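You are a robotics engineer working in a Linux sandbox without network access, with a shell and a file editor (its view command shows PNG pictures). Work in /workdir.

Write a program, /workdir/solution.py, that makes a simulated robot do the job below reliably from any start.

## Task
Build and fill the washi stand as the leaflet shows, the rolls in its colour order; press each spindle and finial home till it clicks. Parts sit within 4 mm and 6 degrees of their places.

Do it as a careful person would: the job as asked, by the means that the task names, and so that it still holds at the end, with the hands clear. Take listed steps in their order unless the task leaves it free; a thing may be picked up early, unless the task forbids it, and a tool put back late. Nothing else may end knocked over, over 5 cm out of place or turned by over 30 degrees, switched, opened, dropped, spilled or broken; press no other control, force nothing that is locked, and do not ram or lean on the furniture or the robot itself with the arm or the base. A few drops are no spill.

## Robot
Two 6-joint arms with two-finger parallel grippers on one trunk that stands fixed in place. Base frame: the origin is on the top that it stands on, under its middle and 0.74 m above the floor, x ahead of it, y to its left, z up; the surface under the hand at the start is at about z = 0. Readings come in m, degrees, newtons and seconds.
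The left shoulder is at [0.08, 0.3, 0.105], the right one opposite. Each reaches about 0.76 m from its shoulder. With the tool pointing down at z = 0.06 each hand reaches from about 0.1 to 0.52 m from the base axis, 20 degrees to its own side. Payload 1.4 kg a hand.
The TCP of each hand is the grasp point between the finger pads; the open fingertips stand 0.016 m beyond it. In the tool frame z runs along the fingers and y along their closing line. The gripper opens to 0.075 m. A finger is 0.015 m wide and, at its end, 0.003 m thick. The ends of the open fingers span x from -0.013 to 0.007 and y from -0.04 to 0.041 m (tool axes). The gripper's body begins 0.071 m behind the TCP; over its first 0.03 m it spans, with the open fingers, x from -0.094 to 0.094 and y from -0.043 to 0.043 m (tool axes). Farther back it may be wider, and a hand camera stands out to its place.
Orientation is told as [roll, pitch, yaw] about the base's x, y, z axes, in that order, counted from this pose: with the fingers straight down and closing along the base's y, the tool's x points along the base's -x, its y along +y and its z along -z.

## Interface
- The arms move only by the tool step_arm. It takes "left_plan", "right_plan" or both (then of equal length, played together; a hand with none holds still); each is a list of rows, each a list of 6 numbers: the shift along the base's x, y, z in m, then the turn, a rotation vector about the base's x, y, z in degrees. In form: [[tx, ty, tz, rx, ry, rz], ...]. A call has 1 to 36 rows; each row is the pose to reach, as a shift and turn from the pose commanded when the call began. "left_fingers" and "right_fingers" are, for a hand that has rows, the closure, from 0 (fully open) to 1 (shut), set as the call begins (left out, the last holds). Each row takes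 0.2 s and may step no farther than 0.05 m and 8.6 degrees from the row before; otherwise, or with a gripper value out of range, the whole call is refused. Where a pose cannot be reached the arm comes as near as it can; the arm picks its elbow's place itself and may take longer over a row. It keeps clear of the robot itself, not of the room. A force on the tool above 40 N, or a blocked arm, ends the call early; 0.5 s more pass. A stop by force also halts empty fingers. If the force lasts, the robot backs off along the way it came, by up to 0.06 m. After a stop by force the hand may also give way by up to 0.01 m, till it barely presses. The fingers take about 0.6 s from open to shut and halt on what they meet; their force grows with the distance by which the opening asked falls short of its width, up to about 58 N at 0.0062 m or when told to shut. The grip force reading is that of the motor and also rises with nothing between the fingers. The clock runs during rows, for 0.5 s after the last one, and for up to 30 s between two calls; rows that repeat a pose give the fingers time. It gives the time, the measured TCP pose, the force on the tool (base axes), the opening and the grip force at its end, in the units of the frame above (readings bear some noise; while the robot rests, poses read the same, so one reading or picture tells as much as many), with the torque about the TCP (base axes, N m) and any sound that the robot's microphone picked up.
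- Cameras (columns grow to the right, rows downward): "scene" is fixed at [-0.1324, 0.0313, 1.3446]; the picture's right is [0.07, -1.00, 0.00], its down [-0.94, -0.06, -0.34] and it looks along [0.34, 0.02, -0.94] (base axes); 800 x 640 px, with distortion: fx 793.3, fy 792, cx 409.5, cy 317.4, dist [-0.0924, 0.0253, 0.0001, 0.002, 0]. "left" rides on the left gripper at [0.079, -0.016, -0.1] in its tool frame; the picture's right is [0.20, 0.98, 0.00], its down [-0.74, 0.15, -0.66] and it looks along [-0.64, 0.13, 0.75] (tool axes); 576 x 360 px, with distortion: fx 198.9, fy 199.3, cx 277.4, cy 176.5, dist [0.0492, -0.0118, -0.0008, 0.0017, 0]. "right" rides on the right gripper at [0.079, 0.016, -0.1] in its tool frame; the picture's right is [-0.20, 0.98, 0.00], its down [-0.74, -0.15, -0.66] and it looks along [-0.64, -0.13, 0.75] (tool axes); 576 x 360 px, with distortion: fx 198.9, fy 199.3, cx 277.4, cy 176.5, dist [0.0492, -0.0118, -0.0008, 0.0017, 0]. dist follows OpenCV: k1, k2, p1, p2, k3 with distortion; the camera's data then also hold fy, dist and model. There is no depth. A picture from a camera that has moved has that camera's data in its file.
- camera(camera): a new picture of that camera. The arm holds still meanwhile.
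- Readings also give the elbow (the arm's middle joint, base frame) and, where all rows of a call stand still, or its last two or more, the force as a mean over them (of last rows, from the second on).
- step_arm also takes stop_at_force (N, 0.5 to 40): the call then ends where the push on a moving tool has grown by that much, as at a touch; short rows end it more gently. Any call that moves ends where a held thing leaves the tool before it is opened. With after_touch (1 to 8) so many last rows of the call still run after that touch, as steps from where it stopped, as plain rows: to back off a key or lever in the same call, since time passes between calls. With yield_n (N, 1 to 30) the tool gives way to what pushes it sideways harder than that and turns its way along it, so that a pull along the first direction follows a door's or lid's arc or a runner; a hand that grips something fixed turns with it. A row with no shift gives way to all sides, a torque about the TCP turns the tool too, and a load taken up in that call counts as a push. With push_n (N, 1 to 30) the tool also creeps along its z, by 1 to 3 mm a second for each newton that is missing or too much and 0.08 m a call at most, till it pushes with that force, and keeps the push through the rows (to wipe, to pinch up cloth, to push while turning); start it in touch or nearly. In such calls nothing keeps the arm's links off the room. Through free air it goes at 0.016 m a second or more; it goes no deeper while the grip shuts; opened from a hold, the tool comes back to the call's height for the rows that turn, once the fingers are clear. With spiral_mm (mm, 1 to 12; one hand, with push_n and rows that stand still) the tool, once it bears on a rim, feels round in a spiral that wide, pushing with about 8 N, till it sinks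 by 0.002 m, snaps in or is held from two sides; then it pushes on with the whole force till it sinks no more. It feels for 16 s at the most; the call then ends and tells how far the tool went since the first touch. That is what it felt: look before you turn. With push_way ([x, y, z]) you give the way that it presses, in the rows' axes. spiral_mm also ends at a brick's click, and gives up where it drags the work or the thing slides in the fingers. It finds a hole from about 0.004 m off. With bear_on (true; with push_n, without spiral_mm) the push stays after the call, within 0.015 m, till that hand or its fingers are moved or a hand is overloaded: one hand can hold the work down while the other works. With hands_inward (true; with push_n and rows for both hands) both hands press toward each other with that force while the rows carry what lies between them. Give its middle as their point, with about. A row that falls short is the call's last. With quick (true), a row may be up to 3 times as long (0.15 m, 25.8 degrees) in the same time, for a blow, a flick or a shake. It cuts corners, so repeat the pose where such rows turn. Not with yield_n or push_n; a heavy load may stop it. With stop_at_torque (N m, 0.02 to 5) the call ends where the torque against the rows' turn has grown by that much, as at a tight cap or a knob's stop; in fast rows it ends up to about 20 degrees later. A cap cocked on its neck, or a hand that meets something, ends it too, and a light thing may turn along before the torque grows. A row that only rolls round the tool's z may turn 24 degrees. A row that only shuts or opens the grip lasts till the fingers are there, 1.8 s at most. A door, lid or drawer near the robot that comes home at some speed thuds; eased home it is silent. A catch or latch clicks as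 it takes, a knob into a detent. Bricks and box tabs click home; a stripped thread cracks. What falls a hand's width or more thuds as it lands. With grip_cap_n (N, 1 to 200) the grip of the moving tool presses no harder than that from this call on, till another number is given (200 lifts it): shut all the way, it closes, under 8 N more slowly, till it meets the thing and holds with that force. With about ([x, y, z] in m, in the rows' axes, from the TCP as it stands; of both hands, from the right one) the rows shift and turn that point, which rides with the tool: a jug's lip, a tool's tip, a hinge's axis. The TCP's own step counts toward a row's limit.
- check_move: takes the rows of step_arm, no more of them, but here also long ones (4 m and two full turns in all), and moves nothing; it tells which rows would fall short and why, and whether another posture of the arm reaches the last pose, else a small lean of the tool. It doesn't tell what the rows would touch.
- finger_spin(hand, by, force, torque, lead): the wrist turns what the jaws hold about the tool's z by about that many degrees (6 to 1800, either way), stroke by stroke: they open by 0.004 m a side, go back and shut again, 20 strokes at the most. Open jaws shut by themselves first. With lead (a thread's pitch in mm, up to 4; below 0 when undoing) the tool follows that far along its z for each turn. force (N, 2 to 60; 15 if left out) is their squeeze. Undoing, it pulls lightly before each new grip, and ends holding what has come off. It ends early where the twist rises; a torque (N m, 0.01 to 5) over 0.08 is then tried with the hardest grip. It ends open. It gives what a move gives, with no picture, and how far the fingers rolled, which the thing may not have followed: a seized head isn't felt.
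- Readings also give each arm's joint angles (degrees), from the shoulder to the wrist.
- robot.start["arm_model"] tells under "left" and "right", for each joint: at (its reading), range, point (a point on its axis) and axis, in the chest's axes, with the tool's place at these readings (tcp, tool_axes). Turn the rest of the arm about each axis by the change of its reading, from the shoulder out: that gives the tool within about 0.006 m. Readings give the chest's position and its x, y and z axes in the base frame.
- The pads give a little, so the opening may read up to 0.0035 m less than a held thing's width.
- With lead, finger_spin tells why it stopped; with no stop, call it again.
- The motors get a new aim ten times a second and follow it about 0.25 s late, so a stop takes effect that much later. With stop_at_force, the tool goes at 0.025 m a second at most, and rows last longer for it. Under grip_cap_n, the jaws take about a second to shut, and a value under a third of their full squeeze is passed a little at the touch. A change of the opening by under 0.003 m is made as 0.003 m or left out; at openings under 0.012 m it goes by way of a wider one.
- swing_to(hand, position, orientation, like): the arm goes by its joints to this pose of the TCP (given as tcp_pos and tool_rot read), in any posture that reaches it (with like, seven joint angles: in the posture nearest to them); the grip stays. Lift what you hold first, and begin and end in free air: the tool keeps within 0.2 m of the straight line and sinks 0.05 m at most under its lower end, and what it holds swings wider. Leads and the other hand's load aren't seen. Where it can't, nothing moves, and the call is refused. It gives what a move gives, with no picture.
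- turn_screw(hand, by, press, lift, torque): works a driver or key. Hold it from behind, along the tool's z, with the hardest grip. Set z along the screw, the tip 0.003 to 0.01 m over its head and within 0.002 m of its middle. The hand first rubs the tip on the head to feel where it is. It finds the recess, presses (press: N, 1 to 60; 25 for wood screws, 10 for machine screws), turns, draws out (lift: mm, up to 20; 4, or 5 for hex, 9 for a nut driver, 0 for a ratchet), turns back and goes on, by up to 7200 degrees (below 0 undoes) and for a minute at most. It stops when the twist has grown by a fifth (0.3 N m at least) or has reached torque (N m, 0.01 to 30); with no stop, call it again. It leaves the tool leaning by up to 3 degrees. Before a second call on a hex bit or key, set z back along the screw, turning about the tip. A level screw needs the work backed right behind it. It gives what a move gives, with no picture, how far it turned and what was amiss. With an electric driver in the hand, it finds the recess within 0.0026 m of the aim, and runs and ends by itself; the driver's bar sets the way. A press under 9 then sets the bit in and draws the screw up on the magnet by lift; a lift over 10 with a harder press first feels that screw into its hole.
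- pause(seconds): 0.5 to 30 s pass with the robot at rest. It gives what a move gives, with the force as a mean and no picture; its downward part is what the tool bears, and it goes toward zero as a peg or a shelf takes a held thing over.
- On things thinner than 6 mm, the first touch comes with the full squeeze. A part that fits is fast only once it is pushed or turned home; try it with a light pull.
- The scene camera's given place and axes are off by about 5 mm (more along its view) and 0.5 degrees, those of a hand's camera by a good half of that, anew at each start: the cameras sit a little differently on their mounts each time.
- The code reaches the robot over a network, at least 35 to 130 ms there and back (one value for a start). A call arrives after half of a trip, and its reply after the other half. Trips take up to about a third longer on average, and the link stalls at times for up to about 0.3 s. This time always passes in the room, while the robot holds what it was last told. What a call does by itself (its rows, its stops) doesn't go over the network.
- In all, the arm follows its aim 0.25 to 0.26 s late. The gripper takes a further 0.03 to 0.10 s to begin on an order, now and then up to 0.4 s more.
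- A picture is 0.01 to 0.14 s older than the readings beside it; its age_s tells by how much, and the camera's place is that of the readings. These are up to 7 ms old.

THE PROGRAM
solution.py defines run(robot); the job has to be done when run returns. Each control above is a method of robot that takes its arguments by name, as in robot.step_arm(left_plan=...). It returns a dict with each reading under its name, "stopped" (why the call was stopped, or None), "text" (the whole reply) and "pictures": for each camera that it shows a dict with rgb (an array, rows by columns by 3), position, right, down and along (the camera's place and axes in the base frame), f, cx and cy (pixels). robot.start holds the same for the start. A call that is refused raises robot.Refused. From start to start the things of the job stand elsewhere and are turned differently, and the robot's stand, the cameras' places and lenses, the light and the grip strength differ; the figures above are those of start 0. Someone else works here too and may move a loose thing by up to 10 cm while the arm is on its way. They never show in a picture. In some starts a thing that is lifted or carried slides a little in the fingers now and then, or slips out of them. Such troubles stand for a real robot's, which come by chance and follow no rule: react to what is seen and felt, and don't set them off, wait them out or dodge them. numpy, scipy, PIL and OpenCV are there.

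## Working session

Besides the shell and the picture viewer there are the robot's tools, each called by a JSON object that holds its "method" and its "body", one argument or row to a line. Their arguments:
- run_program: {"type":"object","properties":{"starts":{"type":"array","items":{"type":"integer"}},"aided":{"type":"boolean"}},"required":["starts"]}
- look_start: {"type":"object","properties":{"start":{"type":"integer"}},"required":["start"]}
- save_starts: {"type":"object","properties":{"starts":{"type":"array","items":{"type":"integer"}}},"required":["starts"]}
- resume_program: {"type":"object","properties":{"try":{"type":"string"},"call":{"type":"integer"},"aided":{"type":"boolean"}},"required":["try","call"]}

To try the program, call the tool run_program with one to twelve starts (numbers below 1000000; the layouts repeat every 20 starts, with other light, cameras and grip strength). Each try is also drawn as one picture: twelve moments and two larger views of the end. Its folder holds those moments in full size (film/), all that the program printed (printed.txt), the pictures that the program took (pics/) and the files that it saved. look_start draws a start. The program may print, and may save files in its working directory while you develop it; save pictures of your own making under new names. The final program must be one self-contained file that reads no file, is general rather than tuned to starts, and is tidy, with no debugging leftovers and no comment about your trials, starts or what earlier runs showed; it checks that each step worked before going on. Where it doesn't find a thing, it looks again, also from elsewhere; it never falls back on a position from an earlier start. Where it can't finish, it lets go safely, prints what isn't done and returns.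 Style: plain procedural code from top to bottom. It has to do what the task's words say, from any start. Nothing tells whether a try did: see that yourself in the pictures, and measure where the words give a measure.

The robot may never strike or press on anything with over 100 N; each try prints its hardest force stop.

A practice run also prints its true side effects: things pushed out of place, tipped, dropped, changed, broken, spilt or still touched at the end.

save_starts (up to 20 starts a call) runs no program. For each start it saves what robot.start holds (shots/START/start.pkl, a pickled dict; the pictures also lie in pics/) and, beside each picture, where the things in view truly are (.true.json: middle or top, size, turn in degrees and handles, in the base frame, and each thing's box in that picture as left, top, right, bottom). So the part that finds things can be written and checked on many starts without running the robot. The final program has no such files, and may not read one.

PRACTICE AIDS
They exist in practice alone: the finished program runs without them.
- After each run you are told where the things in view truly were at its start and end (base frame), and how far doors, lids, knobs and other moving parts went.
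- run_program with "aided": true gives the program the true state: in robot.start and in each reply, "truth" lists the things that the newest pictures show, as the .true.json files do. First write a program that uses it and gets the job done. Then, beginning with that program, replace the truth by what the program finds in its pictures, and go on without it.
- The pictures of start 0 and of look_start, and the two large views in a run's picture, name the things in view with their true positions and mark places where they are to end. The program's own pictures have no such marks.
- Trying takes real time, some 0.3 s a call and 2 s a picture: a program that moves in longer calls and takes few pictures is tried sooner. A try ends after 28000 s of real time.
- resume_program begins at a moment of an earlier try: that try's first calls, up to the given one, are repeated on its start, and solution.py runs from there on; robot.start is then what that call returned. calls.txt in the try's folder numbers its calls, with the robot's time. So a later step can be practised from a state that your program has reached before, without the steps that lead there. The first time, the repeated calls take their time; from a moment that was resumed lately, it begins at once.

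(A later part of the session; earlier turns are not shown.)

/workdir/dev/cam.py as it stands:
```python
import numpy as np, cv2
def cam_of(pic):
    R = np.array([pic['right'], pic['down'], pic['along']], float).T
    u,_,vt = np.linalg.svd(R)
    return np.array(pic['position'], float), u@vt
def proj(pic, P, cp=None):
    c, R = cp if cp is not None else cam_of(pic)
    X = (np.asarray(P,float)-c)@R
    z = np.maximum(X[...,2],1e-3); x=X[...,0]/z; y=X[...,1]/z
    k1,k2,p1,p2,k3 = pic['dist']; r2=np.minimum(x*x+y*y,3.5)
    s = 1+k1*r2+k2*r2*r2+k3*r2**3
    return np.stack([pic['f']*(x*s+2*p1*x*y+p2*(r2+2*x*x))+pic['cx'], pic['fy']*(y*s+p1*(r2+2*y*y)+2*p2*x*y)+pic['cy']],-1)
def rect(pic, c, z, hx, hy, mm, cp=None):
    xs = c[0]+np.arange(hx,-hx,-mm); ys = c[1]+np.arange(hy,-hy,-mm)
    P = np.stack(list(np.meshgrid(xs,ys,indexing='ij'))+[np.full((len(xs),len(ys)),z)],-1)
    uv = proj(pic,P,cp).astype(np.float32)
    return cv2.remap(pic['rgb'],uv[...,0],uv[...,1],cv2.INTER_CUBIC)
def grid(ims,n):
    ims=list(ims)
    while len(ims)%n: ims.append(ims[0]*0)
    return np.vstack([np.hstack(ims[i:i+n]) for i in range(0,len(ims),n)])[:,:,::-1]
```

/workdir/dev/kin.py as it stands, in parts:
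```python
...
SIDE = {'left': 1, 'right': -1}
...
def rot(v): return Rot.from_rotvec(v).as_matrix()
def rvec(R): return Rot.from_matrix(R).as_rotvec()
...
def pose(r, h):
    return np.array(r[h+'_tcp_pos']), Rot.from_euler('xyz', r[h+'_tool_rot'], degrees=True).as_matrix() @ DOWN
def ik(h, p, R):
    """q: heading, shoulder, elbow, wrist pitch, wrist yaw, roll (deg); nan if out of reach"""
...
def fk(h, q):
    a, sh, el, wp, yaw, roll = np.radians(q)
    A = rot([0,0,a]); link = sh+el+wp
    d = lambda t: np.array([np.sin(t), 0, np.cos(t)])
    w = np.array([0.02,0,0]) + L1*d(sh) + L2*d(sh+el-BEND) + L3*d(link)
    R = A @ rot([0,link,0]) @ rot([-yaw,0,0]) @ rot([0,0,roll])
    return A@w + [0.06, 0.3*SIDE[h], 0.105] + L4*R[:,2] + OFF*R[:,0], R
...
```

View /workdir/v/a.png

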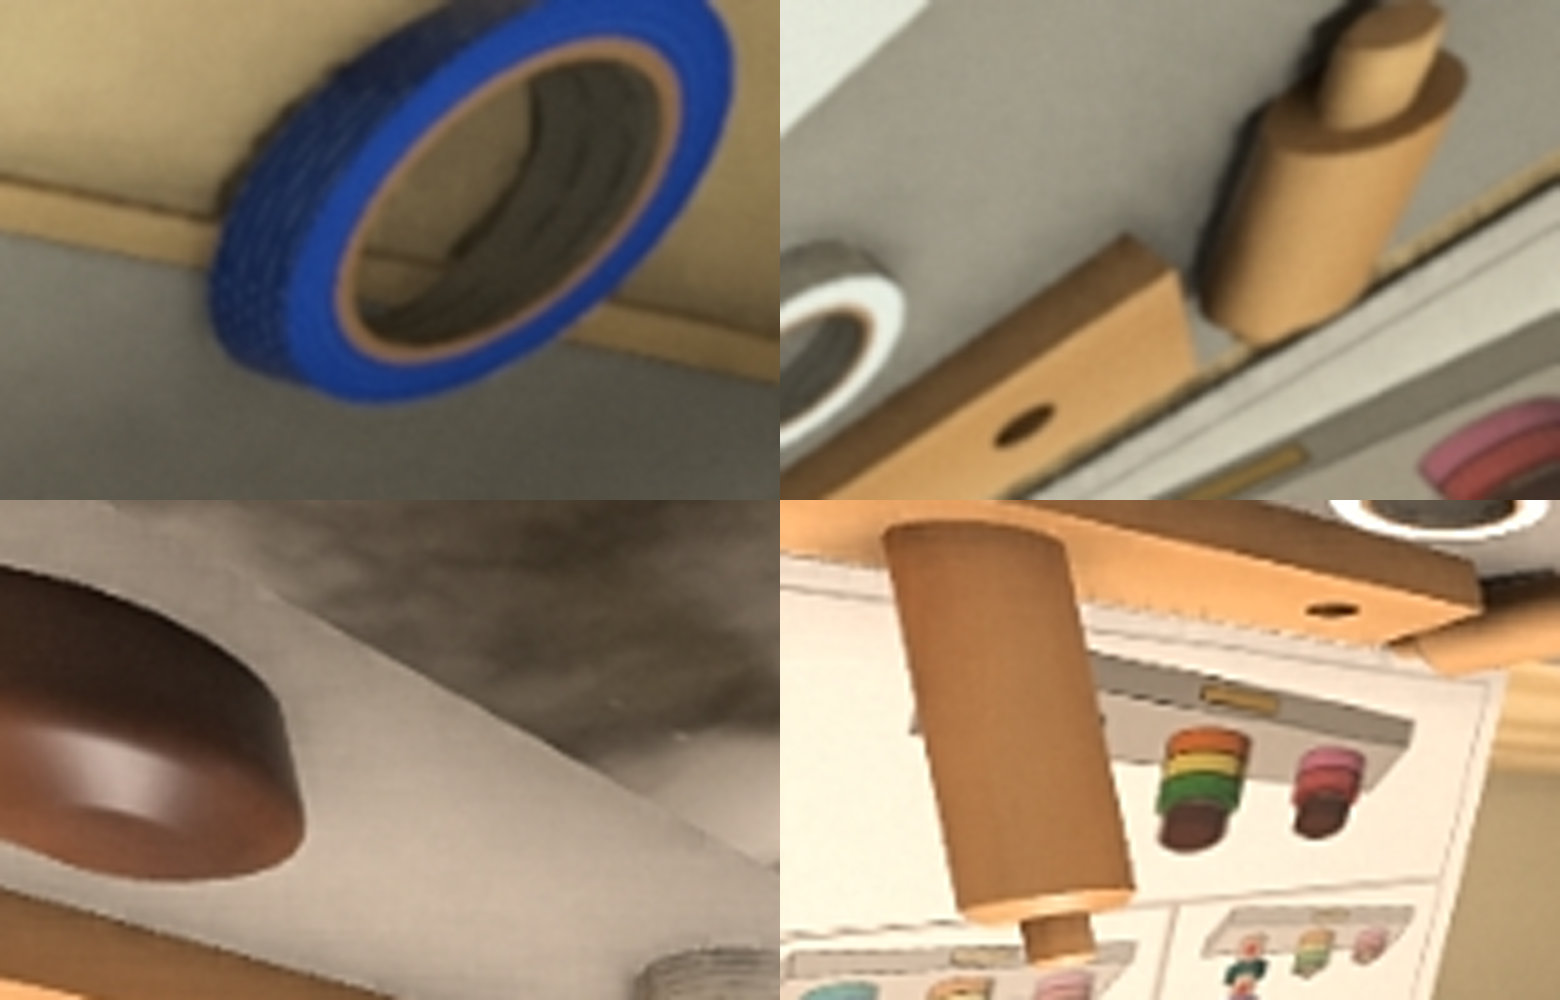

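```bash
cd /workdir; cat > dev/fit0.py <<'EOF'
import sys; sys.path.insert(0,'/workdir/dev')
from cam import *
from kin import *
Z=np.array([0,0,1.])
def unit(v): return v/np.linalg.norm(v,axis=-1,keepdims=True)
def basis(a):
    u=unit(np.cross(a,[1,0,0] if abs(a[0])<0.8 else [0,1,0])); return u,np.cross(a,u)
def circle(c,a,r,n):
    u,v=basis(a); t=np.arange(n)[:,None]*2*np.pi/n
    return c+r*(np.cos(t)*u+np.sin(t)*v), -np.sin(t)*u+np.cos(t)*v
def line(a,b,n):
    a=np.array(a,float);b=np.array(b,float)
    return a+(b-a)*((np.arange(n)+.5)/n)[:,None], np.tile(unit(b-a),(n,1))
def sides(c,a,r0,h0,r1,h1,eye,n):
    d=eye-c; he=d@a; d=d-he*a; D=np.linalg.norm(d); u=d/D; v=np.cross(a,u)
    k=np.clip((r0+(r1-r0)*(he-h0)/(h1-h0))/D,-1,1); s=np.sqrt(1-k*k)
    return [line(c+h0*a+r0*(k*u+sg*s*v), c+h1*a+r1*(k*u+sg*s*v), n) for sg in (1,-1)]
def rectangle(cx,cy,z,hx,hy,step):
    C=[(cx-hx,cy-hy,z),(cx+hx,cy-hy,z),(cx+hx,cy+hy,z),(cx-hx,cy+hy,z)]
    return [line(C[i],C[(i+1)%4],step[i%2]) for i in range(4)]
STEPS=np.r_[0.001,0.002,np.arange(0.004,0.2,0.004)]
def hidden(P,eye,solids):
    d=eye-P; D=np.linalg.norm(d,axis=1)
    Q=P[:,None]+(d/D[:,None])[:,None]*np.minimum(STEPS,D[:,None])[:,:,None]
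    h=np.zeros(len(P),bool)
    for s in solids:
        if s[0]=='box': h|=(np.abs(Q-s[1])<s[2]-0.0003).all(-1).any(-1)
        else:
            _,c,a,hs,rs,ri=s
            q=Q-c; t=q@a; r=np.sqrt(np.maximum((q*q).sum(-1)-t*t,0))
            h|=((r<np.interp(t,hs,rs)-0.0004)&(r>ri)&(t>hs[0]+0.0002)&(t<hs[-1]-0.0002)).any(-1)
    return h
def prep(pic):
    return cv2.GaussianBlur(pic['rgb'].astype(np.float32),(0,0),0.6)
def sample(img,uv):
    sh=uv.shape[:-1]; uv=uv.reshape(len(uv),-1,2).astype(np.float32)
    return cv2.remap(img,uv[...,0],uv[...,1],cv2.INTER_LINEAR,borderMode=cv2.BORDER_REPLICATE).reshape(*sh,-1)
def normals(pic,P,T,cp):
    uv=proj(pic,P,cp); t=unit(proj(pic,P+T*1e-4,cp)-uv+1e-12); return uv,np.stack([-t[:,1],t[:,0]],1),t
def profile(img,uv,n,t,reach):
    s=np.arange(-reach-1,reach+1.01,0.5)
    g=uv[:,None]+s[None,:,None]*n[:,None]
    v=sum(sample(img,g+k*t[:,None]) for k in (-1,0,1))/3
    d=np.linalg.norm(v[:,2:]-v[:,:-2],axis=-1)/(np.linalg.norm(v[:,2:]+v[:,:-2],axis=-1)/2+60)
    return s[1:-1],d
def search(img,uv,n,t,reach):
    s,d=profile(img,uv,n,t,reach)
    m=d[:,1:-1]; pk=(m>=d[:,:-2])&(m>=d[:,2:])
    i=np.argmax(pk*np.minimum(m,0.12)*np.exp(-0.5*(s[1:-1]/(0.6*reach))**2),1)+1; k=np.arange(len(uv))
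    a,b,c=d[k,i-1],d[k,i],d[k,i+1]
    off=s[i]+0.25*np.clip((a-c)/np.minimum(a-2*b+c,-1e-9),-1,1)
    return off,np.clip((b*pk.any(1)-0.015)/0.05,0,1)
def moved(cp,x,piv):
    R=rot(x[:3]); return R@(cp[0]-piv)+piv+x[3:], R@cp[1]
def dark_mask(pics):
    m=np.max([p['rgb'].max(-1) for p in pics],0)
    return m
EOF
cat > dev/ba.py <<'EOF'
import sys; sys.path.insert(0,'/workdir/dev')
from fit0 import *
np.set_printoptions(precision=2,suppress=True,linewidth=160)
L=pickle.load(open(sys.argv[1]+'/log.pkl','rb'))
B=np.array([float(sys.argv[2]),float(sys.argv[3])])
things={}
for l in L:
    for t in l['truth']: things[(t['name'],tuple(np.round(t['centre'],2)))]=t
rolls=[t for t in things.values() if 'roll' in t['name'] and t['tilt']==0]
fin=[t for t in things.values() if 'finial' in t['name'] and t['tilt']==0]
G=dict(mx=-0.073,mhx=0.042,mhy=0.12,mz=0.023,pitch=0.078,r0=0.0052,r1=0.0067,r2=0.0082,rx=0.105,rhx=0.0225,rhy=0.105,rz=0.023,rp=0.075,rr0=0.006,rr2=0.0075,
       gx=0.155,gy=0.335,gz=0.007,R=0.021,Ri=0.015,sr=0.013,sh=0.103,str_=0.005,sth=0.112,rh=0.022,fr=0.017,fh=0.014,ft=0.023,ftr=0.007)
for i,t in enumerate(rolls): G[f'x{i}'],G[f'y{i}']=t['centre'][:2]
for i,t in enumerate(fin): G[f'fx{i}'],G[f'fy{i}']=t['centre'][:2]
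names=list(G); g0=np.array(list(G.values()))
def model(g,eye):
    g=dict(zip(names,g)); E=[]; 
    E+=rectangle(B[0]+g['mx'],B[1],g['mz'],g['mhx'],g['mhy'],(16,44))
    for k in range(3): E.append(circle(np.array([B[0]+g['mx'],B[1]+g['pitch']*(1-k),g['mz']]),Z,g[f'r{k}'],16))
    E+=rectangle(B[0]+g['rx'],B[1],g['rz'],g['rhx'],g['rhy'],(8,36))
    for k in (0,2): E.append(circle(np.array([B[0]+g['rx'],B[1]+g['rp']*(1-k),g['rz']]),Z,g[f'rr{k}'],10))
    E+=rectangle(B[0],B[1],g['gz'],g['gx'],g['gy'],(24,50))
    c=np.array([B[0]+g['rx'],B[1],0])
    E+=sides(c,Z,g['sr'],0.025,g['sr'],g['sh'],eye,12); E.append(circle(c+Z*g['sh'],Z,g['sr'],20)); E.append(circle(c+Z*g['sth'],Z,g['str_'],12)); E+=sides(c,Z,g['str_'],g['sh'],g['str_'],g['sth'],eye,3)
    sol=[('box',np.array([B[0]+g['mx'],B[1],0.012]),np.array([g['mhx'],g['mhy'],0.011])),('box',np.array([B[0]+g['rx'],B[1],0.012]),np.array([g['rhx'],g['rhy'],0.011])),('l',c,Z,[0.02,g['sh'],g['sh']+1e-4,g['sth']],[g['sr'],g['sr'],g['str_'],g['str_']],-1)]
    for i,t in enumerate(rolls):
        c=np.array([g[f'x{i}'],g[f'y{i}'],g['rh']-(0.007 if t['centre'][2]<0.01 else 0)])
        E.append(circle(c,Z,g['R'],28)); E.append(circle(c,Z,g['Ri'],20)); sol.append(('l',c,Z,[-0.015,0],[0.021]*2,0.015))
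    for i,t in enumerate(fin):
        c=np.array([g[f'fx{i}'],g[f'fy{i}'],t['foot_top_z'][0]])
        E+=sides(c,Z,g['fr'],0,g['fr'],g['fh'],eye,4); E.append(circle(c+Z*g['fh'],Z,g['fr'],24));E.append(circle(c,Z,g['fr'],24)); E+=sides(c,Z,g['fr'],g['fh'],g['ftr'],g['ft'],eye,4); E.append(circle(c+Z*g['ft'],Z,g['ftr'],12))
        sol.append(('l',c,Z,[0,g['fh'],g['ft']],[g['fr'],g['fr'],g['ftr']],-1))
    return np.vstack([e[0] for e in E]),np.vstack([e[1] for e in E]),sol
V=[l for l in L if l['tag']=='view' and l['cam']!='scene']
masks={}
for h in SIDE:
    st=np.array([l['pic']['rgb'].max(-1) for l in V if l['cam']==h]).astype(np.float32)
    m=(np.percentile(st,75,axis=0)<np.percentile(st,50)*0.75).astype(np.uint8)
    m[260:]=1
    masks[h]=cv2.dilate(m,np.ones((9,9)))
def usable(l,P,cp,sol):
    uv=proj(l['pic'],P,cp); X=(P-cp[0])@cp[1]
    ok=(X[:,2]>0.03)&(uv[:,0]>3)&(uv[:,0]<572)&(uv[:,1]>3)&(uv[:,1]<356)&(np.hypot(X[:,0],X[:,1])<1.7*X[:,2])
    ok[ok]=masks[l['cam']][uv[ok,1].astype(int),uv[ok,0].astype(int)]==0
    ok[ok]=~hidden(P[ok],cp[0],sol)
    return ok
def gmap(img):
    gx=cv2.Sobel(img,-1,1,0)/8; gy=cv2.Sobel(img,-1,0,1)/8; nb=np.linalg.norm(img,axis=-1)+60
    a=(gx*gx).sum(-1); b=(gx*gy).sum(-1); c=(gy*gy).sum(-1); mag=np.sqrt(a+c)/nb
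    w=np.minimum(mag/0.05,1)/(a+c+1e-6)
    return np.dstack([(a-c)*w,2*b*w])
for l in V:
    pic=l['pic']; l['img']=img=prep(pic); cp=cam_of(pic); piv=pose(l['r'],l['cam'])[0]
    P,T,sol=model(g0,cp[0]); ok=usable(l,P,cp,sol); P,T=P[ok],T[ok]
    gm=cv2.GaussianBlur(gmap(img),(0,0),2.0)
    uv,n,t=normals(pic,P,T,cp); w=np.stack([n[:,0]**2-n[:,1]**2,2*n[:,0]*n[:,1]],1)
    J=np.stack([(proj(pic,P,moved(cp,np.eye(6)[k]*1e-4,piv))-uv)/1e-4 for k in range(6)],-1)
    rng=np.random.default_rng(0); mu=np.zeros(6); sd=np.array([.05,.05,.05,.006,.006,.006])
    X=mu+sd*rng.normal(size=(6000,6))
    for it in range(6):
        U=uv[None]+np.einsum('nik,mk->mni',J,X)
        sc=(sample(gm,U)*w).sum(-1).mean(1)
        top=X[np.argsort(-sc)[:30]]
        X=np.vstack([top,np.repeat(top,50,0)+sd*0.3*0.7**it*rng.normal(size=(1500,6))])
    l['cp']=moved(cp,top[0],piv); l['sc']=sc.max()
g=g0.copy()
for it,reach in enumerate([4,3,3,2,2,2,2]):
    H=np.diag(1/np.array([0.0004 if n[0] in 'xy' or n[:2] in('fx','fy') else 0.003 for n in names])**2); bb=-H@(g-g0); parts=[]
    for l in V:
        pic=l['pic']; cp=l['cp']; piv=pose(l['r'],l['cam'])[0]
        P,T,sol=model(g,cp[0]); ok=usable(l,P,cp,sol); P,T=P[ok],T[ok]
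        uv,n,t=normals(pic,P,T,cp); off,w=search(l['img'],uv,n,t,reach)
        w=w/(1+(off/(reach*0.25))**2)**2
        J=np.stack([((proj(pic,P,moved(cp,np.eye(6)[k]*1e-5,piv))-uv)*n).sum(1)/1e-5 for k in range(6)],-1)
        K=np.stack([((proj(pic,model(g+np.eye(len(g))[k]*1e-5,cp[0])[0][ok],cp)-uv)*n).sum(1)/1e-5 for k in range(len(g))],-1) if it>1 else np.zeros((len(P),len(g)))
        A=np.linalg.inv(J.T@(w[:,None]*J)+np.eye(6)); C=J.T@(w[:,None]*K); b=J.T@(w*off)
        H+=K.T@(w[:,None]*K)-C.T@A@C; bb+=K.T@(w*off)-C.T@A@b; parts.append((A,C,b,piv)); l['q']=(len(P),w.sum(),np.sqrt((w*off**2).sum()/w.sum())); l['uv']=uv; l['w']=w
    dg=np.linalg.solve(H,bb); g+=dg
    for l,(A,C,b,piv) in zip(V,parts): l['cp']=moved(l['cp'],A@(b-C@dg),piv)
print({n:round(float(v)*1000,2) for n,v in zip(names,g)})
out=[]
for l in V:
    c0,R0=cam_of(l['pic']); c1,R1=l['cp']; p,R=pose(l['r'],l['cam']); D=R1@R0.T
    dp=D@(p-c0)+c1-p
    print(l['cam'],np.array(l['q']),'rot',np.degrees(rvec(D)),'tool',np.degrees(rvec(D))@R,'dtcp',dp*1000,'q',ik(l['cam'],p,R).round())
    out.append(dict(cam=l['cam'],r=l['r'],cp0=(c0,R0),cp=(c1,R1),q=l['q']))
pickle.dump(out,open(sys.argv[1]+'/poses.pkl','wb'))
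ims=[]
for l in V[::4][:9]:
    im=cv2.resize(l['pic']['rgb'][:260],None,fx=1.5,fy=1.5,interpolation=cv2.INTER_CUBIC)
    for (u,v),w in zip(l['uv'],l['w']): cv2.circle(im,(int(u*1.5+.75),int(v*1.5+.75)),1,(0,255,0) if w>0.3 else (255,0,0),-1)
    ims.append(im)
cv2.imwrite('v/a.png',grid(ims[:6],2))
EOF
time python dev/ba.py runs/004_start4 0.37 -0.05
```

```text
{'mx': -74.69, 'mhx': 42.07, 'mhy': 119.95, 'mz': 27.71, 'pitch': 77.89, 'r0': 4.96, 'r1': 6.43, 'r2': 7.92, 'rx': 104.71, 'rhx': 22.41, 'rhy': 105.08, 'rz': 21.81, 'rp': 75.0, 'rr0': 6.0, 'rr2': 7.5, 'gx': 155.12, 'gy': 335.5, 'gz': 5.93, 'R': 21.55, 'Ri': 14.3, 'sr': 12.38, 'sh': 103.27, 'str_': 4.81, 'sth': 110.75, 'rh': 21.13, 'fr': 16.77, 'fh': 15.51, 'ft': 22.41, 'ftr': 7.87, 'x0': 350.15, 'y0': -230.1, 'x1': 268.04, 'y1': 117.05, 'x2': 368.98, 'y2': -330.05, 'x3': 266.21, 'y3': 249.22, 'x4': 493.45, 'y4': -198.83, 'x5': 354.85, 'y5': 164.97, 'x6': 304.84, 'y6': -326.17, 'x7': 402.75, 'y7': -5.09, 'fx0': 391.62, 'fy0': -111.98, 'fx1': 232.19, 'fy1': -381.01}
left [535.   290.1    0.24] rot [ 1.15 -1.64  2.75] tool [-1.74 -1.63 -2.42] dtcp [-2.29  2.9   1.04] q [-49.  13.  97.  61.   6. -44.]
left [497.   240.     0.25] rot [ 0.91 -0.92  3.2 ] tool [-2.33  0.68 -2.46] dtcp [ 0.69  5.9  -1.81] q [-55.  26.  75.  57.  -6.  17.]
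left [444.   231.26   0.25] rot [ 1.5  -1.68  2.7 ] tool [-2.44 -0.21 -2.52] dtcp [-0.69  3.36  0.72] q [-55.  23.  83.  70.  -2.  -9.]
left [505.   246.33   0.25] rot [ 0.18 -1.59  2.93] tool [-2.28  0.09 -2.44] dtcp [-0.95  3.57 -0.4 ] q [-70.  34.  56.  74.  12.  -2.]
left [501.   252.24   0.22] rot [ 0.8  -2.4   2.54] tool [-2.59 -0.39 -2.44] dtcp [-1.94  2.02  1.03] q [-54.  37.  57.  82.  12.  -2.]
left [602.   288.47   0.26] rot [ 0.37 -1.36  3.19] tool [-2.4   0.61 -2.46] dtcp [ 1.31  5.96 -1.27] q [-68.  13.  93.  52.   3.  15.]
left [660.   345.97   0.25] rot [ 0.97 -2.33  2.31] tool [-2.12 -1.42 -2.28] dtcp [-1.83  2.09  0.88] q [-60.  20.  77.  81.  10. -35.]
left [640.   325.29   0.25] rot [-0.06 -1.61  2.94] tool [-1.97 -1.49 -2.27] dtcp [-2.28  3.69 -2.58] q [-71.  33.  56.  69.  18. -40.]
left [576.   292.39   0.24] rot [ 0.42 -1.18  3.1 ] tool [-2.31 -0.97 -2.21] dtcp [-3.01  3.2  -2.92] q [-69.  34.  60.  60.  10. -31.]
left [688.   362.11   0.24] rot [ 1.36 -1.97  2.57] tool [-1.98 -1.6  -2.41] dtcp [-1.81  2.38 -0.3 ] q [-57.  27.  67.  83.   3. -43.]
left [508.   239.32   0.25] rot [ 0.43 -1.1   2.98] tool [-2.17  0.59 -2.29] dtcp [-1.39  4.74 -1.  ] q [-58.  26.  74.  57.   3.  18.]
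left [641.   289.03   0.27] rot [ 1.01 -0.6   2.93] tool [-2.24  0.08 -2.22] dtcp [-1.45  4.9  -1.06] q [-45.   8.  95.  52.  -8.   3.]
left [653.   277.98   0.28] rot [ 0.45 -1.42  2.81] tool [-2.06 -1.07 -2.17] dtcp [-2.48  3.57 -0.24] q [-64.  10.  97.  53.   9. -30.]
left [560.   275.4    0.25] rot [ 1.17 -1.23  3.02] tool [-2.5  -0.32 -2.37] dtcp [-1.62  4.43 -1.08] q [-49.  24.  70.  68.  -6.  -3.]
left [522.   274.63   0.24] rot [ 0.8  -1.05  3.13] tool [-2.36 -0.08 -2.45] dtcp [-0.69  4.79 -1.85] q [-61.  40.  54.  65.   2.  -9.]
left [622.   285.94   0.26] rot [ 1.28 -1.11  3.02] tool [-2.4   0.01 -2.5 ] dtcp [-1.62  2.95  1.71] q [-51.  15.  84.  66.  -2.  -5.]
left [505.   252.89   0.24] rot [ 0.85 -1.92  2.98] tool [-2.59  0.07 -2.57] dtcp [ 0.03  4.02 -1.83] q [-68.  41.  54.  75.   2.  -2.]
left [515.   265.05   0.24] rot [ 0.45 -2.04  2.53] tool [-1.84 -1.36 -2.36] dtcp [-3.55  0.67  1.26] q [-53.  28.  66.  77.  19. -34.]
left [458.   227.45   0.25] rot [ 1.71 -1.45  2.83] tool [-2.58 -0.38 -2.5 ] dtcp [-1.15  3.77 -0.98] q [-52.  35.  68.  68.  -7. -12.]
left [603.   284.53   0.27] rot [ 0.99 -1.2   2.88] tool [-2.06 -1.17 -2.26] dtcp [-2.68  3.74 -0.4 ] q [-51.  11.  99.  52.   1. -31.]
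left [523.   225.83   0.27] rot [ 0.41 -2.49  2.52] tool [-2.05 -1.54 -2.48] dtcp [-2.    1.77 -0.83] q [-68.  38.  60.  80.  17. -40.]
left [472.   250.1    0.24] rot [ 0.5  -1.88  2.84] tool [-2.38 -0.19 -2.47] dtcp [-2.07  3.03  1.48] q [-59.  24.  77.  68.  12.  -4.]
right [455.   259.53   0.22] rot [-0.79  1.63 -2.59] tool [-0.04  1.64  2.7 ] dtcp [ 2.63 -6.24 -3.32] q [65. 17. 82. 62. -4.  5.]
right [507.   247.92   0.27] rot [-0.03  1.58 -1.99] tool [0.16 1.45 2.09] dtcp [ 0.33 -5.46 -4.14] q [ 58.  -4. 123.  33. -15.  15.]
right [492.   260.56   0.24] rot [-0.57  0.68 -2.65] tool [0.57 0.92 2.57] dtcp [ 2.19 -2.52 -1.16] q [42. 24. 83. 76. -4. 40.]
right [535.   306.98   0.22] rot [ 0.44  1.75 -2.24] tool [0.21 1.46 2.47] dtcp [ 0.03 -3.57 -2.13] q [ 38.  -0. 101.  55.  -7.  23.]
right [373.   224.43   0.22] rot [-0.69  1.23 -2.84] tool [0.22 1.39 2.85] dtcp [ 2.48 -6.28 -2.6 ] q [57. 18. 94. 56. -3. 11.]
right [539.   301.94   0.24] rot [-0.23  1.77 -2.16] tool [0.02 1.37 2.45] dtcp [-0.47 -4.21 -2.42] q [ 48. -17. 120.  51.  -0.   6.]
right [511.   279.69   0.23] rot [-0.29  1.88 -2.5 ] tool [-0.13  1.67  2.65] dtcp [ 1.32 -5.64 -3.26] q [52. 11. 93. 51. -6.  0.]
right [480.   289.43   0.22] rot [-0.7   1.33 -2.68] tool [0.75 1.37 2.64] dtcp [ 3.14 -5.69 -3.41] q [64. 17. 85. 62. -7. 33.]
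right [541.  359.8   0.2] rot [-0.81  1.64 -2.75] tool [0.18 1.29 3.03] dtcp [ 1.16 -2.76 -0.48] q [ 41.  -3. 106.  70.   9.  13.]
right [484.   285.93   0.23] rot [-0.51  0.96 -2.99] tool [0.45 1.51 2.77] dtcp [ 2.72 -4.43 -1.69] q [ 58.  13.  98.  66. -12.  31.]
right [453.   264.07   0.23] rot [-0.44  1.81 -2.54] tool [0.17 1.29 2.87] dtcp [ 0.06 -3.85 -0.96] q [ 42. -11. 123.  52.   7.  13.]
right [475.   270.43   0.23] rot [ 0.25  1.02 -2.31] tool [0.65 1.38 2.03] dtcp [ 1.97 -5.35 -3.2 ] q [ 58.  22.  77.  66. -28.  40.]
right [450.   274.98   0.21] rot [-0.6   1.02 -2.92] tool [0.38 1.47 2.76] dtcp [ 2.1  -4.45 -1.03] q [ 55.   7. 107.  61.  -8.  23.]
right [667.   382.26   0.22] rot [ 0.16  0.93 -2.4 ] tool [0.32 1.29 2.21] dtcp [-0.16 -2.89 -1.81] q [ 50.  -7. 108.  68. -20.  29.]
right [435.   275.62   0.2 ] rot [-0.53  0.58 -3.06] tool [0.   1.31 2.88] dtcp [ 2.86 -5.08 -2.31] q [ 58.  28.  78.  74. -10.  11.]
right [648.   377.22   0.23] rot [-0.3   0.62 -2.79] tool [0.61 1.22 2.53] dtcp [ 2.48 -3.12 -1.62] q [ 56.  13.  92.  76. -15.  44.]
right [463.   253.85   0.24] rot [ 0.48  0.8  -2.34] tool [0.68 1.04 2.19] dtcp [ 0.33 -3.01 -1.71] q [ 39.   0. 114.  54. -21.  50.]
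right [626.   347.29   0.24] rot [-0.23  0.71 -2.91] tool [0.74 1.22 2.64] dtcp [ 2.42 -4.56 -1.23] q [ 57.   6. 102.  69. -17.  44.]
right [404.   204.39   0.25] rot [-0.41  1.66 -2.53] tool [-0.61  1.63  2.5 ] dtcp [-0.16 -4.73 -2.68] q [ 52.  18.  93.  53.  -8. -10.]
right [461.   274.97   0.21] rot [-0.05  1.65 -2.11] tool [0.68 1.22 2.29] dtcp [ 0.88 -5.07 -3.1 ] q [ 50.   3. 115.  36.  -7.  36.]
right [312.   164.08   0.24] rot [-1.1   1.18 -2.71] tool [-0.61  0.9   2.96] dtcp [ 2.84 -5.34 -1.04] q [ 49.  33.  70.  78.  11. -21.]
right [545.   346.82   0.2 ] rot [-0.71  1.54 -2.8 ] tool [0.22 1.53 2.88] dtcp [ 1.8  -4.94 -2.01] q [53.  8. 96. 63. -1. 13.]
real	0m51.970s
user	1m5.341s
sys	0m1.628s
```

View /workdir/v/a.png

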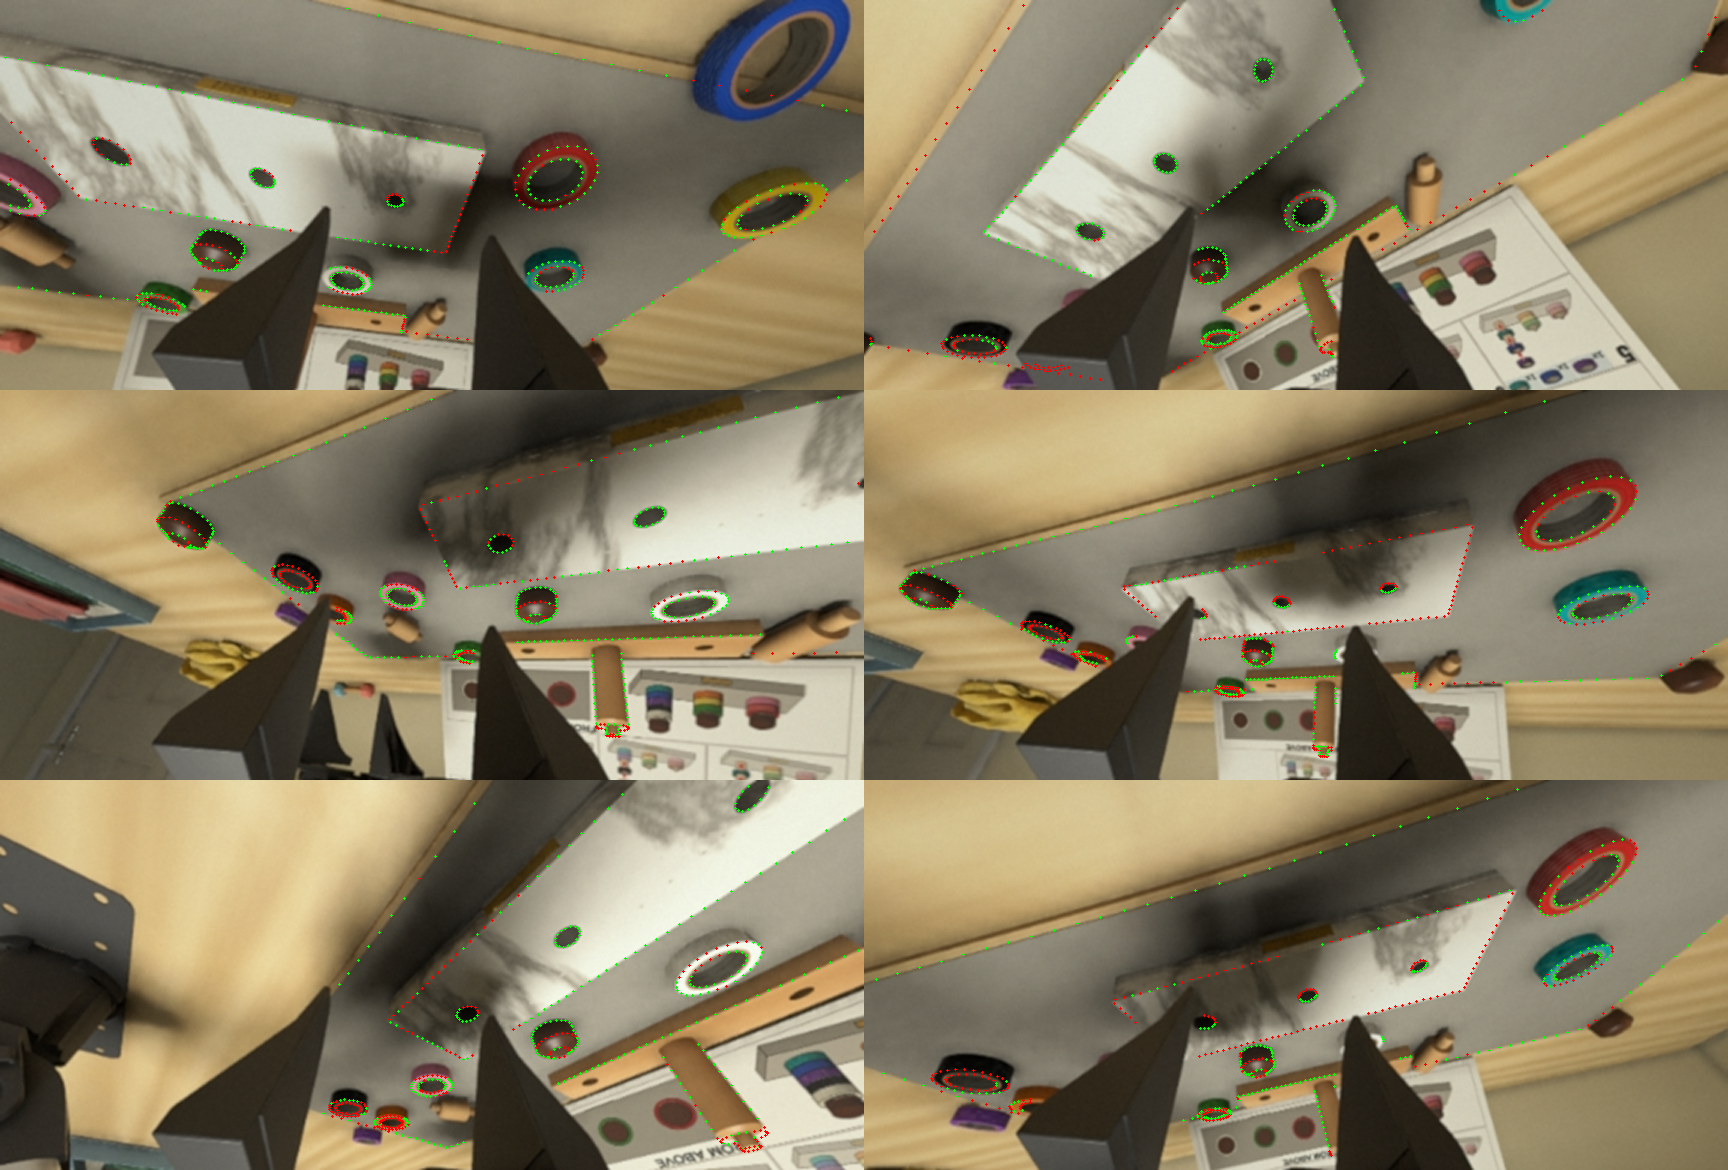

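```bash
cd /workdir; sed -i 's/mx=-0.073/mx=-0.075/; s/mz=0.023/mz=0.029/; s/enumerate(\[4,3,3,2,2,2,2\])/enumerate([4,3,3,2,2,2,2,2,2,2,2,2])/; s/0.012\]),np.array(\[g\[.mhx.\],g\[.mhy.\],0.011/0.012]),np.array([g["mhx"],g["mhy"],0.016/' dev/ba.py; python dev/ba.py runs/004_start4 0.37 -0.05 | head -8
cat > dev/errfit.py <<'EOF'
import sys; sys.path.insert(0,'/workdir/dev')
from fit0 import *
from scipy.optimize import least_squares
np.set_printoptions(precision=2,suppress=True,linewidth=160)
O=pickle.load(open(sys.argv[1]+'/poses.pkl','rb'))
for h in SIDE:
    D=[o for o in O if o['cam']==h]
    def res(x,mode):
        out=[]
        for o in D:
            p,R=pose(o['r'],h); q=ik(h,p,R)
            c0,R0=o['cp0']; ct=(c0-p)@R; Rt=R.T@R0
            p1,R1=fk(h,q+x[:6])
            if mode>0: p1=p1+x[12:15]*1e-3
            c=p1+R1@(ct+x[6:9]*1e-3); Rc=R1@rot(np.radians(x[9:12]))@Rt
            pt=o['cp'][0]+o['cp'][1]@Rt.T@(-ct); pm=c+Rc@Rt.T@(-ct)
            out.append(np.r_[(pt-pm)*1e3,np.degrees(rvec(o['cp'][1]@Rc.T))])
        return np.array(out)
    for mode in (0,1):
        f=lambda x: np.r_[(res(x,mode)*[1,1,1,4,4,4]).ravel(),x[:6]/3,x[6:9]/3,x[9:12]/0.3,x[12:]/5]
        x=least_squares(f,np.zeros(15)).x
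        print(h,mode,x,'rms',res(x,mode).std(0))
    print(np.c_[res(x,1),[ik(h,*pose(o['r'],h)) for o in D]])
EOF
python dev/errfit.py runs/004_start4
```

```text
{'mx': -75.25, 'mhx': 41.91, 'mhy': 119.89, 'mz': 28.47, 'pitch': 77.87, 'r0': 4.91, 'r1': 6.39, 'r2': 7.88, 'rx': 104.79, 'rhx': 22.59, 'rhy': 104.93, 'rz': 21.76, 'rp': 75.0, 'rr0': 6.0, 'rr2': 7.5, 'gx': 155.15, 'gy': 335.58, 'gz': 5.79, 'R': 21.62, 'Ri': 14.3, 'sr': 12.4, 'sh': 103.47, 'str_': 4.79, 'sth': 110.02, 'rh': 20.98, 'fr': 16.71, 'fh': 15.62, 'ft': 22.29, 'ftr': 7.85, 'x0': 350.09, 'y0': -230.14, 'x1': 268.07, 'y1': 117.02, 'x2': 368.91, 'y2': -330.08, 'x3': 266.23, 'y3': 249.29, 'x4': 493.52, 'y4': -198.91, 'x5': 354.86, 'y5': 164.94, 'x6': 304.71, 'y6': -325.86, 'x7': 402.7, 'y7': -5.11, 'fx0': 391.6, 'fy0': -112.09, 'fx1': 232.11, 'fy1': -381.1}
left [534.   332.48   0.21] rot [ 1.15 -1.56  2.76] tool [-1.75 -1.55 -2.44] dtcp [-2.29  2.65  1.21] q [-49.  13.  97.  61.   6. -44.]
left [499.   267.14   0.23] rot [ 0.98 -0.81  3.32] tool [-2.3   0.78 -2.6 ] dtcp [ 0.35  5.78 -1.17] q [-55.  26.  75.  57.  -6.  17.]
left [443.   242.59   0.23] rot [ 1.47 -1.67  2.68] tool [-2.41 -0.23 -2.5 ] dtcp [-0.75  3.42  0.75] q [-55.  23.  83.  70.  -2.  -9.]
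left [504.   277.14   0.22] rot [ 0.15 -1.61  2.92] tool [-2.28  0.06 -2.43] dtcp [-1.01  3.62 -0.42] q [-70.  34.  56.  74.  12.  -2.]
left [503.   266.56   0.22] rot [ 0.86 -2.13  2.59] tool [-2.43 -0.17 -2.46] dtcp [-2.14  1.95  2.03] q [-54.  37.  57.  82.  12.  -2.]
left [603.   307.63   0.25] rot [ 0.44 -1.21  3.26] tool [-2.28  0.71 -2.56] dtcp [ 1.25  5.73 -0.57] q [-68.  13.  93.  52.   3.  15.]
left [651.   377.08   0.22] rot [ 0.95 -2.31  2.31] tool [-2.1  -1.42 -2.28] dtcp [-1.89  2.05  0.98] q [-60.  20.  77.  81.  10. -35.]
left 0 [-0.6   0.43  0.19 -0.23  2.25 -2.95  3.92  1.43 -4.14 -0.23 -0.2  -0.07  0.    0.    0.  ] rms [0.6  0.65 0.8  0.12 0.08 0.12]
left 1 [-0.35  0.53 -0.15 -0.02  2.26 -2.72  3.47  1.65 -4.53 -0.16 -0.19 -0.07 -2.17 -0.57 -1.31] rms [0.51 0.7  0.78 0.11 0.07 0.12]
[[  0.11   0.5    1.12  -0.21  -0.02  -0.   -48.81  13.19  97.24  60.69   5.64 -43.59]
 [  0.65   0.3    0.09   0.04  -0.13   0.17 -55.31  25.64  74.53  56.83  -6.06  17.16]
 [  0.02  -0.45   0.32  -0.01   0.02   0.06 -55.2   22.66  82.71  70.06  -1.88  -9.38]
 [  0.21   0.07  -1.     0.03   0.1    0.06 -70.42  34.22  56.2   74.31  12.23  -1.6 ]
 [ -0.38  -1.13   0.57  -0.1   -0.09   0.07 -53.81  36.54  56.94  81.81  11.71  -2.45]
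 [  0.89   0.87  -1.01   0.06  -0.06   0.17 -68.21  12.9   93.4   52.23   3.36  14.66]
 [ -0.33   0.37   0.1   -0.09  -0.09  -0.12 -59.75  20.5   77.31  80.95   9.61 -34.86]
 [  0.92   1.28  -1.18   0.14   0.05  -0.03 -70.87  33.3   56.38  69.01  18.15 -40.13]
 [ -0.22   0.38  -1.1    0.25  -0.01  -0.15 -68.64  33.95  60.28  59.83   9.74 -30.58]
 [ -0.12   0.53  -0.11  -0.02  -0.05   0.02 -57.1   26.61  66.96  82.95   2.87 -43.3 ]
 [ -0.8   -0.58  -0.15  -0.01  -0.01  -0.01 -57.88  25.79  73.51  57.4    3.22  17.53]
 [ -0.29  -0.79   1.03   0.    -0.09  -0.19 -45.02   8.2   95.01  52.5   -8.46   3.02]
 [ -0.31   0.76  -0.51  -0.05  -0.07  -0.29 -63.52  10.21  96.91  53.46   9.22 -30.31]
 [ -0.42  -0.42   0.82  -0.01  -0.19  -0.   -49.34  24.46  70.29  67.96  -6.29  -3.31]
 [  1.01   0.49  -0.41   0.15   0.07   0.05 -61.27  39.99  54.16  64.9    2.07  -9.03]
 [ -0.5   -1.37   1.48   0.04  -0.04   0.04 -50.73  15.    84.31  65.91  -1.62  -4.87]
 [  0.35   0.21  -0.73   0.08   0.06   0.21 -68.39  40.86  53.72  75.39   1.92  -2.36]
 [ -0.56  -1.07   0.71  -0.24  -0.    -0.04 -52.92  28.01  65.7   76.97  19.08 -33.8 ]
 [ -0.03  -0.5    0.45   0.15  -0.08   0.07 -52.45  34.98  67.91  68.26  -7.14 -11.85]
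 [ -0.29   0.4    0.45  -0.13  -0.03  -0.19 -51.25  11.15  98.61  52.11   1.13 -31.25]
 [  0.44   0.54  -1.12  -0.04  -0.02   0.11 -67.57  37.94  60.21  79.52  16.84 -40.3 ]
 [ -0.45  -0.4    0.12  -0.09  -0.08   0.08 -59.09  24.    76.6   68.06  12.16  -4.19]]
right 0 [-0.93  0.53  0.34  0.41  0.1   1.84 -1.04 -0.77 -2.69 -0.32  0.21  0.03  0.    0.    0.  ] rms [0.61 0.92 0.39 0.11 0.13 0.18]
right 1 [-0.54  0.18  0.38  0.79  0.23  2.23 -0.58 -0.41 -3.21 -0.14  0.11  0.03  3.79 -0.37 -2.2 ] rms [0.52 0.6  0.42 0.11 0.11 0.18]
[[  0.01  -0.8   -0.58  -0.09   0.09  -0.02  64.6   16.58  81.8   61.63  -4.49   4.89]
 [ -0.14  -0.05  -0.2   -0.09   0.09   0.29  57.69  -4.25 122.96  32.92 -14.63  15.07]
 [ -0.2    0.93   0.21   0.1   -0.29   0.21  41.95  24.12  82.66  75.85  -4.06  40.17]
 [ -0.51   0.48   0.81   0.11   0.08   0.17  38.47  -0.21 100.51  55.13  -7.43  22.7 ]
 [  0.57  -0.58  -0.33  -0.14  -0.04  -0.21  56.97  18.07  93.87  56.33  -3.02  11.42]
 [ -0.83   0.52   0.32  -0.05  -0.13   0.25  48.28 -16.84 120.14  51.46  -0.32   6.41]
 [ -0.04  -0.08   0.03  -0.09   0.09  -0.07  52.49  11.44  92.59  50.99  -6.28   0.17]
 [  0.1   -0.9   -0.73  -0.19   0.06  -0.05  64.15  16.87  84.97  62.26  -7.39  32.9 ]
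 [ -0.11   0.83   0.15  -0.13  -0.16  -0.06  41.34  -3.16 106.15  69.67   9.2   12.96]
 [  0.77  -0.46  -0.4    0.03   0.04  -0.23  57.93  12.73  98.37  66.18 -11.55  31.27]
 [ -0.42   0.36   0.47  -0.04  -0.14   0.03  42.   -11.18 122.66  52.15   7.21  13.18]
 [ -0.19  -0.86  -0.04  -0.     0.14   0.04  57.66  22.45  76.8   66.02 -28.45  39.57]
 [  0.77  -0.41   0.13  -0.05  -0.09  -0.15  54.55   6.83 106.89  61.27  -8.49  22.79]
 [ -0.6    0.64   0.18   0.13  -0.05   0.14  50.33  -6.53 107.64  67.93 -19.58  29.42]
 [  0.79  -0.48  -0.7    0.07  -0.14  -0.32  58.05  27.9   78.38  74.43 -10.15  10.82]
 [  0.3    0.38  -0.35   0.13  -0.07  -0.06  55.62  13.09  92.31  75.8  -15.14  43.67]
 [ -0.04   0.3    0.9    0.22   0.01   0.2   38.81   0.26 113.71  53.81 -21.06  49.98]
 [  0.51  -0.88   0.25   0.08  -0.1   -0.21  56.71   6.34 102.07  68.63 -16.55  43.58]
 [ -1.14   1.01  -0.06  -0.09   0.13   0.07  51.84  17.82  93.17  52.99  -8.03  -9.94]
 [ -0.26   0.08   0.16  -0.1   -0.     0.29  49.65   3.04 114.76  35.83  -6.72  35.99]
 [  0.61   0.33  -0.29   0.06  -0.17  -0.11  48.79  33.03  70.45  78.4   11.04 -20.59]
 [  0.21  -0.39  -0.02  -0.14   0.05  -0.13  53.11   7.68  96.25  62.73  -0.96  13.34]]
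```

```bash
cd /workdir; python -c "
import pickle
L=pickle.load(open('runs/004_start4/log.pkl','rb'))
d={}
for l in L:
    for t in l['truth']: d.setdefault(t['name'],t)
for k,v in d.items(): print(v)
print([len(l['truth']) for l in L])
print([l['pic']['age_s'] for l in L][:20])
"
python - <<'EOF'
import re
s=open('/workdir/dev/fit0.py').read()
s=s.replace('''    d=np.linalg.norm(v[:,2:]-v[:,:-2],axis=-1)/(np.linalg.norm(v[:,2:]+v[:,:-2],axis=-1)/2+60)
''','''    d=np.linalg.norm(v[:,2:]-v[:,:-2],axis=-1)/(np.linalg.norm(v,axis=-1).mean(1,keepdims=True)+60)
''')
open('/workdir/dev/fit0.py','w').write(s)
EOF
python dev/ba.py runs/004_start4 0.37 -0.05 | head -4
```

```text
{'name': 'pink washi roll', 'centre': [0.35, -0.23, 0.015], 'size': [0.042, 0.042, 0.015], 'yaw': 164.0, 'tilt': 0, 'foot_top_z': [0.007, 0.022]}
{'name': 'red washi roll', 'centre': [0.268, 0.117, 0.015], 'size': [0.042, 0.042, 0.015], 'yaw': 174.0, 'tilt': 0, 'foot_top_z': [0.007, 0.022]}
{'name': 'orange washi roll', 'centre': [0.369, -0.33, 0.015], 'size': [0.042, 0.042, 0.015], 'yaw': -85.0, 'tilt': 0, 'foot_top_z': [0.007, 0.022]}
{'name': 'yellow washi roll', 'centre': [0.266, 0.249, 0.015], 'size': [0.042, 0.042, 0.015], 'yaw': 47.0, 'tilt': 0, 'foot_top_z': [0.007, 0.022]}
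{'name': 'green washi roll', 'centre': [0.494, -0.199, 0.015], 'size': [0.042, 0.042, 0.015], 'yaw': 68.0, 'tilt': 0, 'foot_top_z': [0.007, 0.022]}
{'name': 'teal washi roll', 'centre': [0.355, 0.165, 0.015], 'size': [0.042, 0.042, 0.015], 'yaw': 129.0, 'tilt': 0, 'foot_top_z': [0.007, 0.022]}
{'name': 'blue washi roll', 'centre': [0.202, 0.175, 0.013], 'size': [0.042, 0.042, 0.015], 'yaw': 9.0, 'tilt': 15, 'foot_top_z': [-0.001, 0.026]}
{'name': 'purple washi roll', 'centre': [0.381, -0.409, 0.011], 'size': [0.042, 0.042, 0.015], 'yaw': 20.0, 'tilt': 10, 'foot_top_z': [-0.001, 0.023]}
{'name': 'black washi roll', 'centre': [0.305, -0.326, 0.015], 'size': [0.042, 0.042, 0.015], 'yaw': -161.0, 'tilt': 0, 'foot_top_z': [0.007, 0.022]}
{'name': 'white washi roll', 'centre': [0.403, -0.005, 0.015], 'size': [0.042, 0.042, 0.015], 'yaw': -135.0, 'tilt': 0, 'foot_top_z': [0.007, 0.022]}
{'name': 'short beech spindle', 'centre': [0.41, -0.258, 0.02], 'size': [0.026, 0.026, 0.059], 'yaw': 125.0, 'tilt': 90, 'foot_top_z': [0.007, 0.033]}
{'name': 'walnut finial', 'centre': [0.511, 0.301, 0.016], 'size': [0.035, 0.033, 0.023], 'yaw': -154.0, 'tilt': 16, 'foot_top_z': [-0.001, 0.033]}
{'name': 'medium beech spindle', 'centre': [0.465, 0.078, 0.02], 'size': [0.026, 0.026, 0.074], 'yaw': -129.0, 'tilt': 90, 'foot_top_z': [0.007, 0.033]}
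{'name': 'tall beech spindle', 'centre': [0.475, -0.05, 0.06], 'size': [0.026, 0.026, 0.104], 'yaw': 90.0, 'tilt': 0, 'foot_top_z': [0.008, 0.112]}
{'name': 'tape project board', 'centre': [0.37, -0.05, 0.012], 'size': [0.68, 0.32, 0.023], 'yaw': -90.0, 'tilt': 0, 'foot_top_z': [0.0, 0.023]}
{'name': 'marble base', 'centre': [0.295, -0.05, 0.018], 'size': [0.24, 0.084, 0.022], 'yaw': -90.0, 'tilt': 0, 'foot_top_z': [0.007, 0.029]}
[16, 16, 16, 16, 16, 16, 16, 16, 16, 16, 16, 16, 16, 16, 16, 16, 16, 16, 16, 16, 16, 16, 16, 16, 16, 16, 16, 16, 16, 16, 16, 16, 16, 16, 16, 16, 16, 16, 16, 16, 16, 16, 16, 16, 16, 16, 16, 16, 16, 16, 16, 16, 16, 16, 16, 16, 16, 16, 16, 16, 16, 16, 16, 16, 16, 16, 16, 16, 16, 16]
[0.046, 0.045, 0.02, 0.029, 0.031, 0.043, 0.02, 0.03, 0.085, 0.023, 0.033, 0.045, 0.022, 0.11, 0.044, 0.031, 0.043, 0.02, 0.084, 0.019]
{'mx': -75.28, 'mhx': 41.8, 'mhy': 119.78, 'mz': 28.92, 'pitch': 77.88, 'r0': 5.17, 'r1': 6.68, 'r2': 8.17, 'rx': 104.63, 'rhx': 22.28, 'rhy': 104.9, 'rz': 22.29, 'rp': 74.91, 'rr0': 5.6, 'rr2': 6.92, 'gx': 155.23, 'gy': 335.59, 'gz': 6.22, 'R': 21.49, 'Ri': 14.6, 'sr': 12.55, 'sh': 103.74, 'str_': 4.92, 'sth': 110.66, 'rh': 21.49, 'fr': 17.03, 'fh': 16.18, 'ft': 22.72, 'ftr': 8.22, 'x0': 350.0, 'y0': -230.08, 'x1': 268.02, 'y1': 117.12, 'x2': 368.92, 'y2': -330.1, 'x3': 266.1, 'y3': 249.23, 'x4': 493.48, 'y4': -198.94, 'x5': 354.82, 'y5': 164.99, 'x6': 304.84, 'y6': -325.82, 'x7': 402.59, 'y7': -5.11, 'fx0': 391.53, 'fy0': -112.01, 'fx1': 232.04, 'fy1': -381.07}
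left [562.   370.72   0.2 ] rot [ 1.14 -1.52  2.76] tool [-1.73 -1.51 -2.44] dtcp [-2.32  2.74  1.71] q [-49.  13.  97.  61.   6. -44.]
left [554.   320.9    0.21] rot [ 1.08 -0.79  3.35] tool [-2.31  0.88 -2.62] dtcp [ 0.33  5.58 -0.63] q [-55.  26.  75.  57.  -6.  17.]
left [476.   294.25   0.21] rot [ 1.49 -1.63  2.7 ] tool [-2.4  -0.18 -2.52] dtcp [-0.78  3.43  1.21] q [-55.  23.  83.  70.  -2.  -9.]
```

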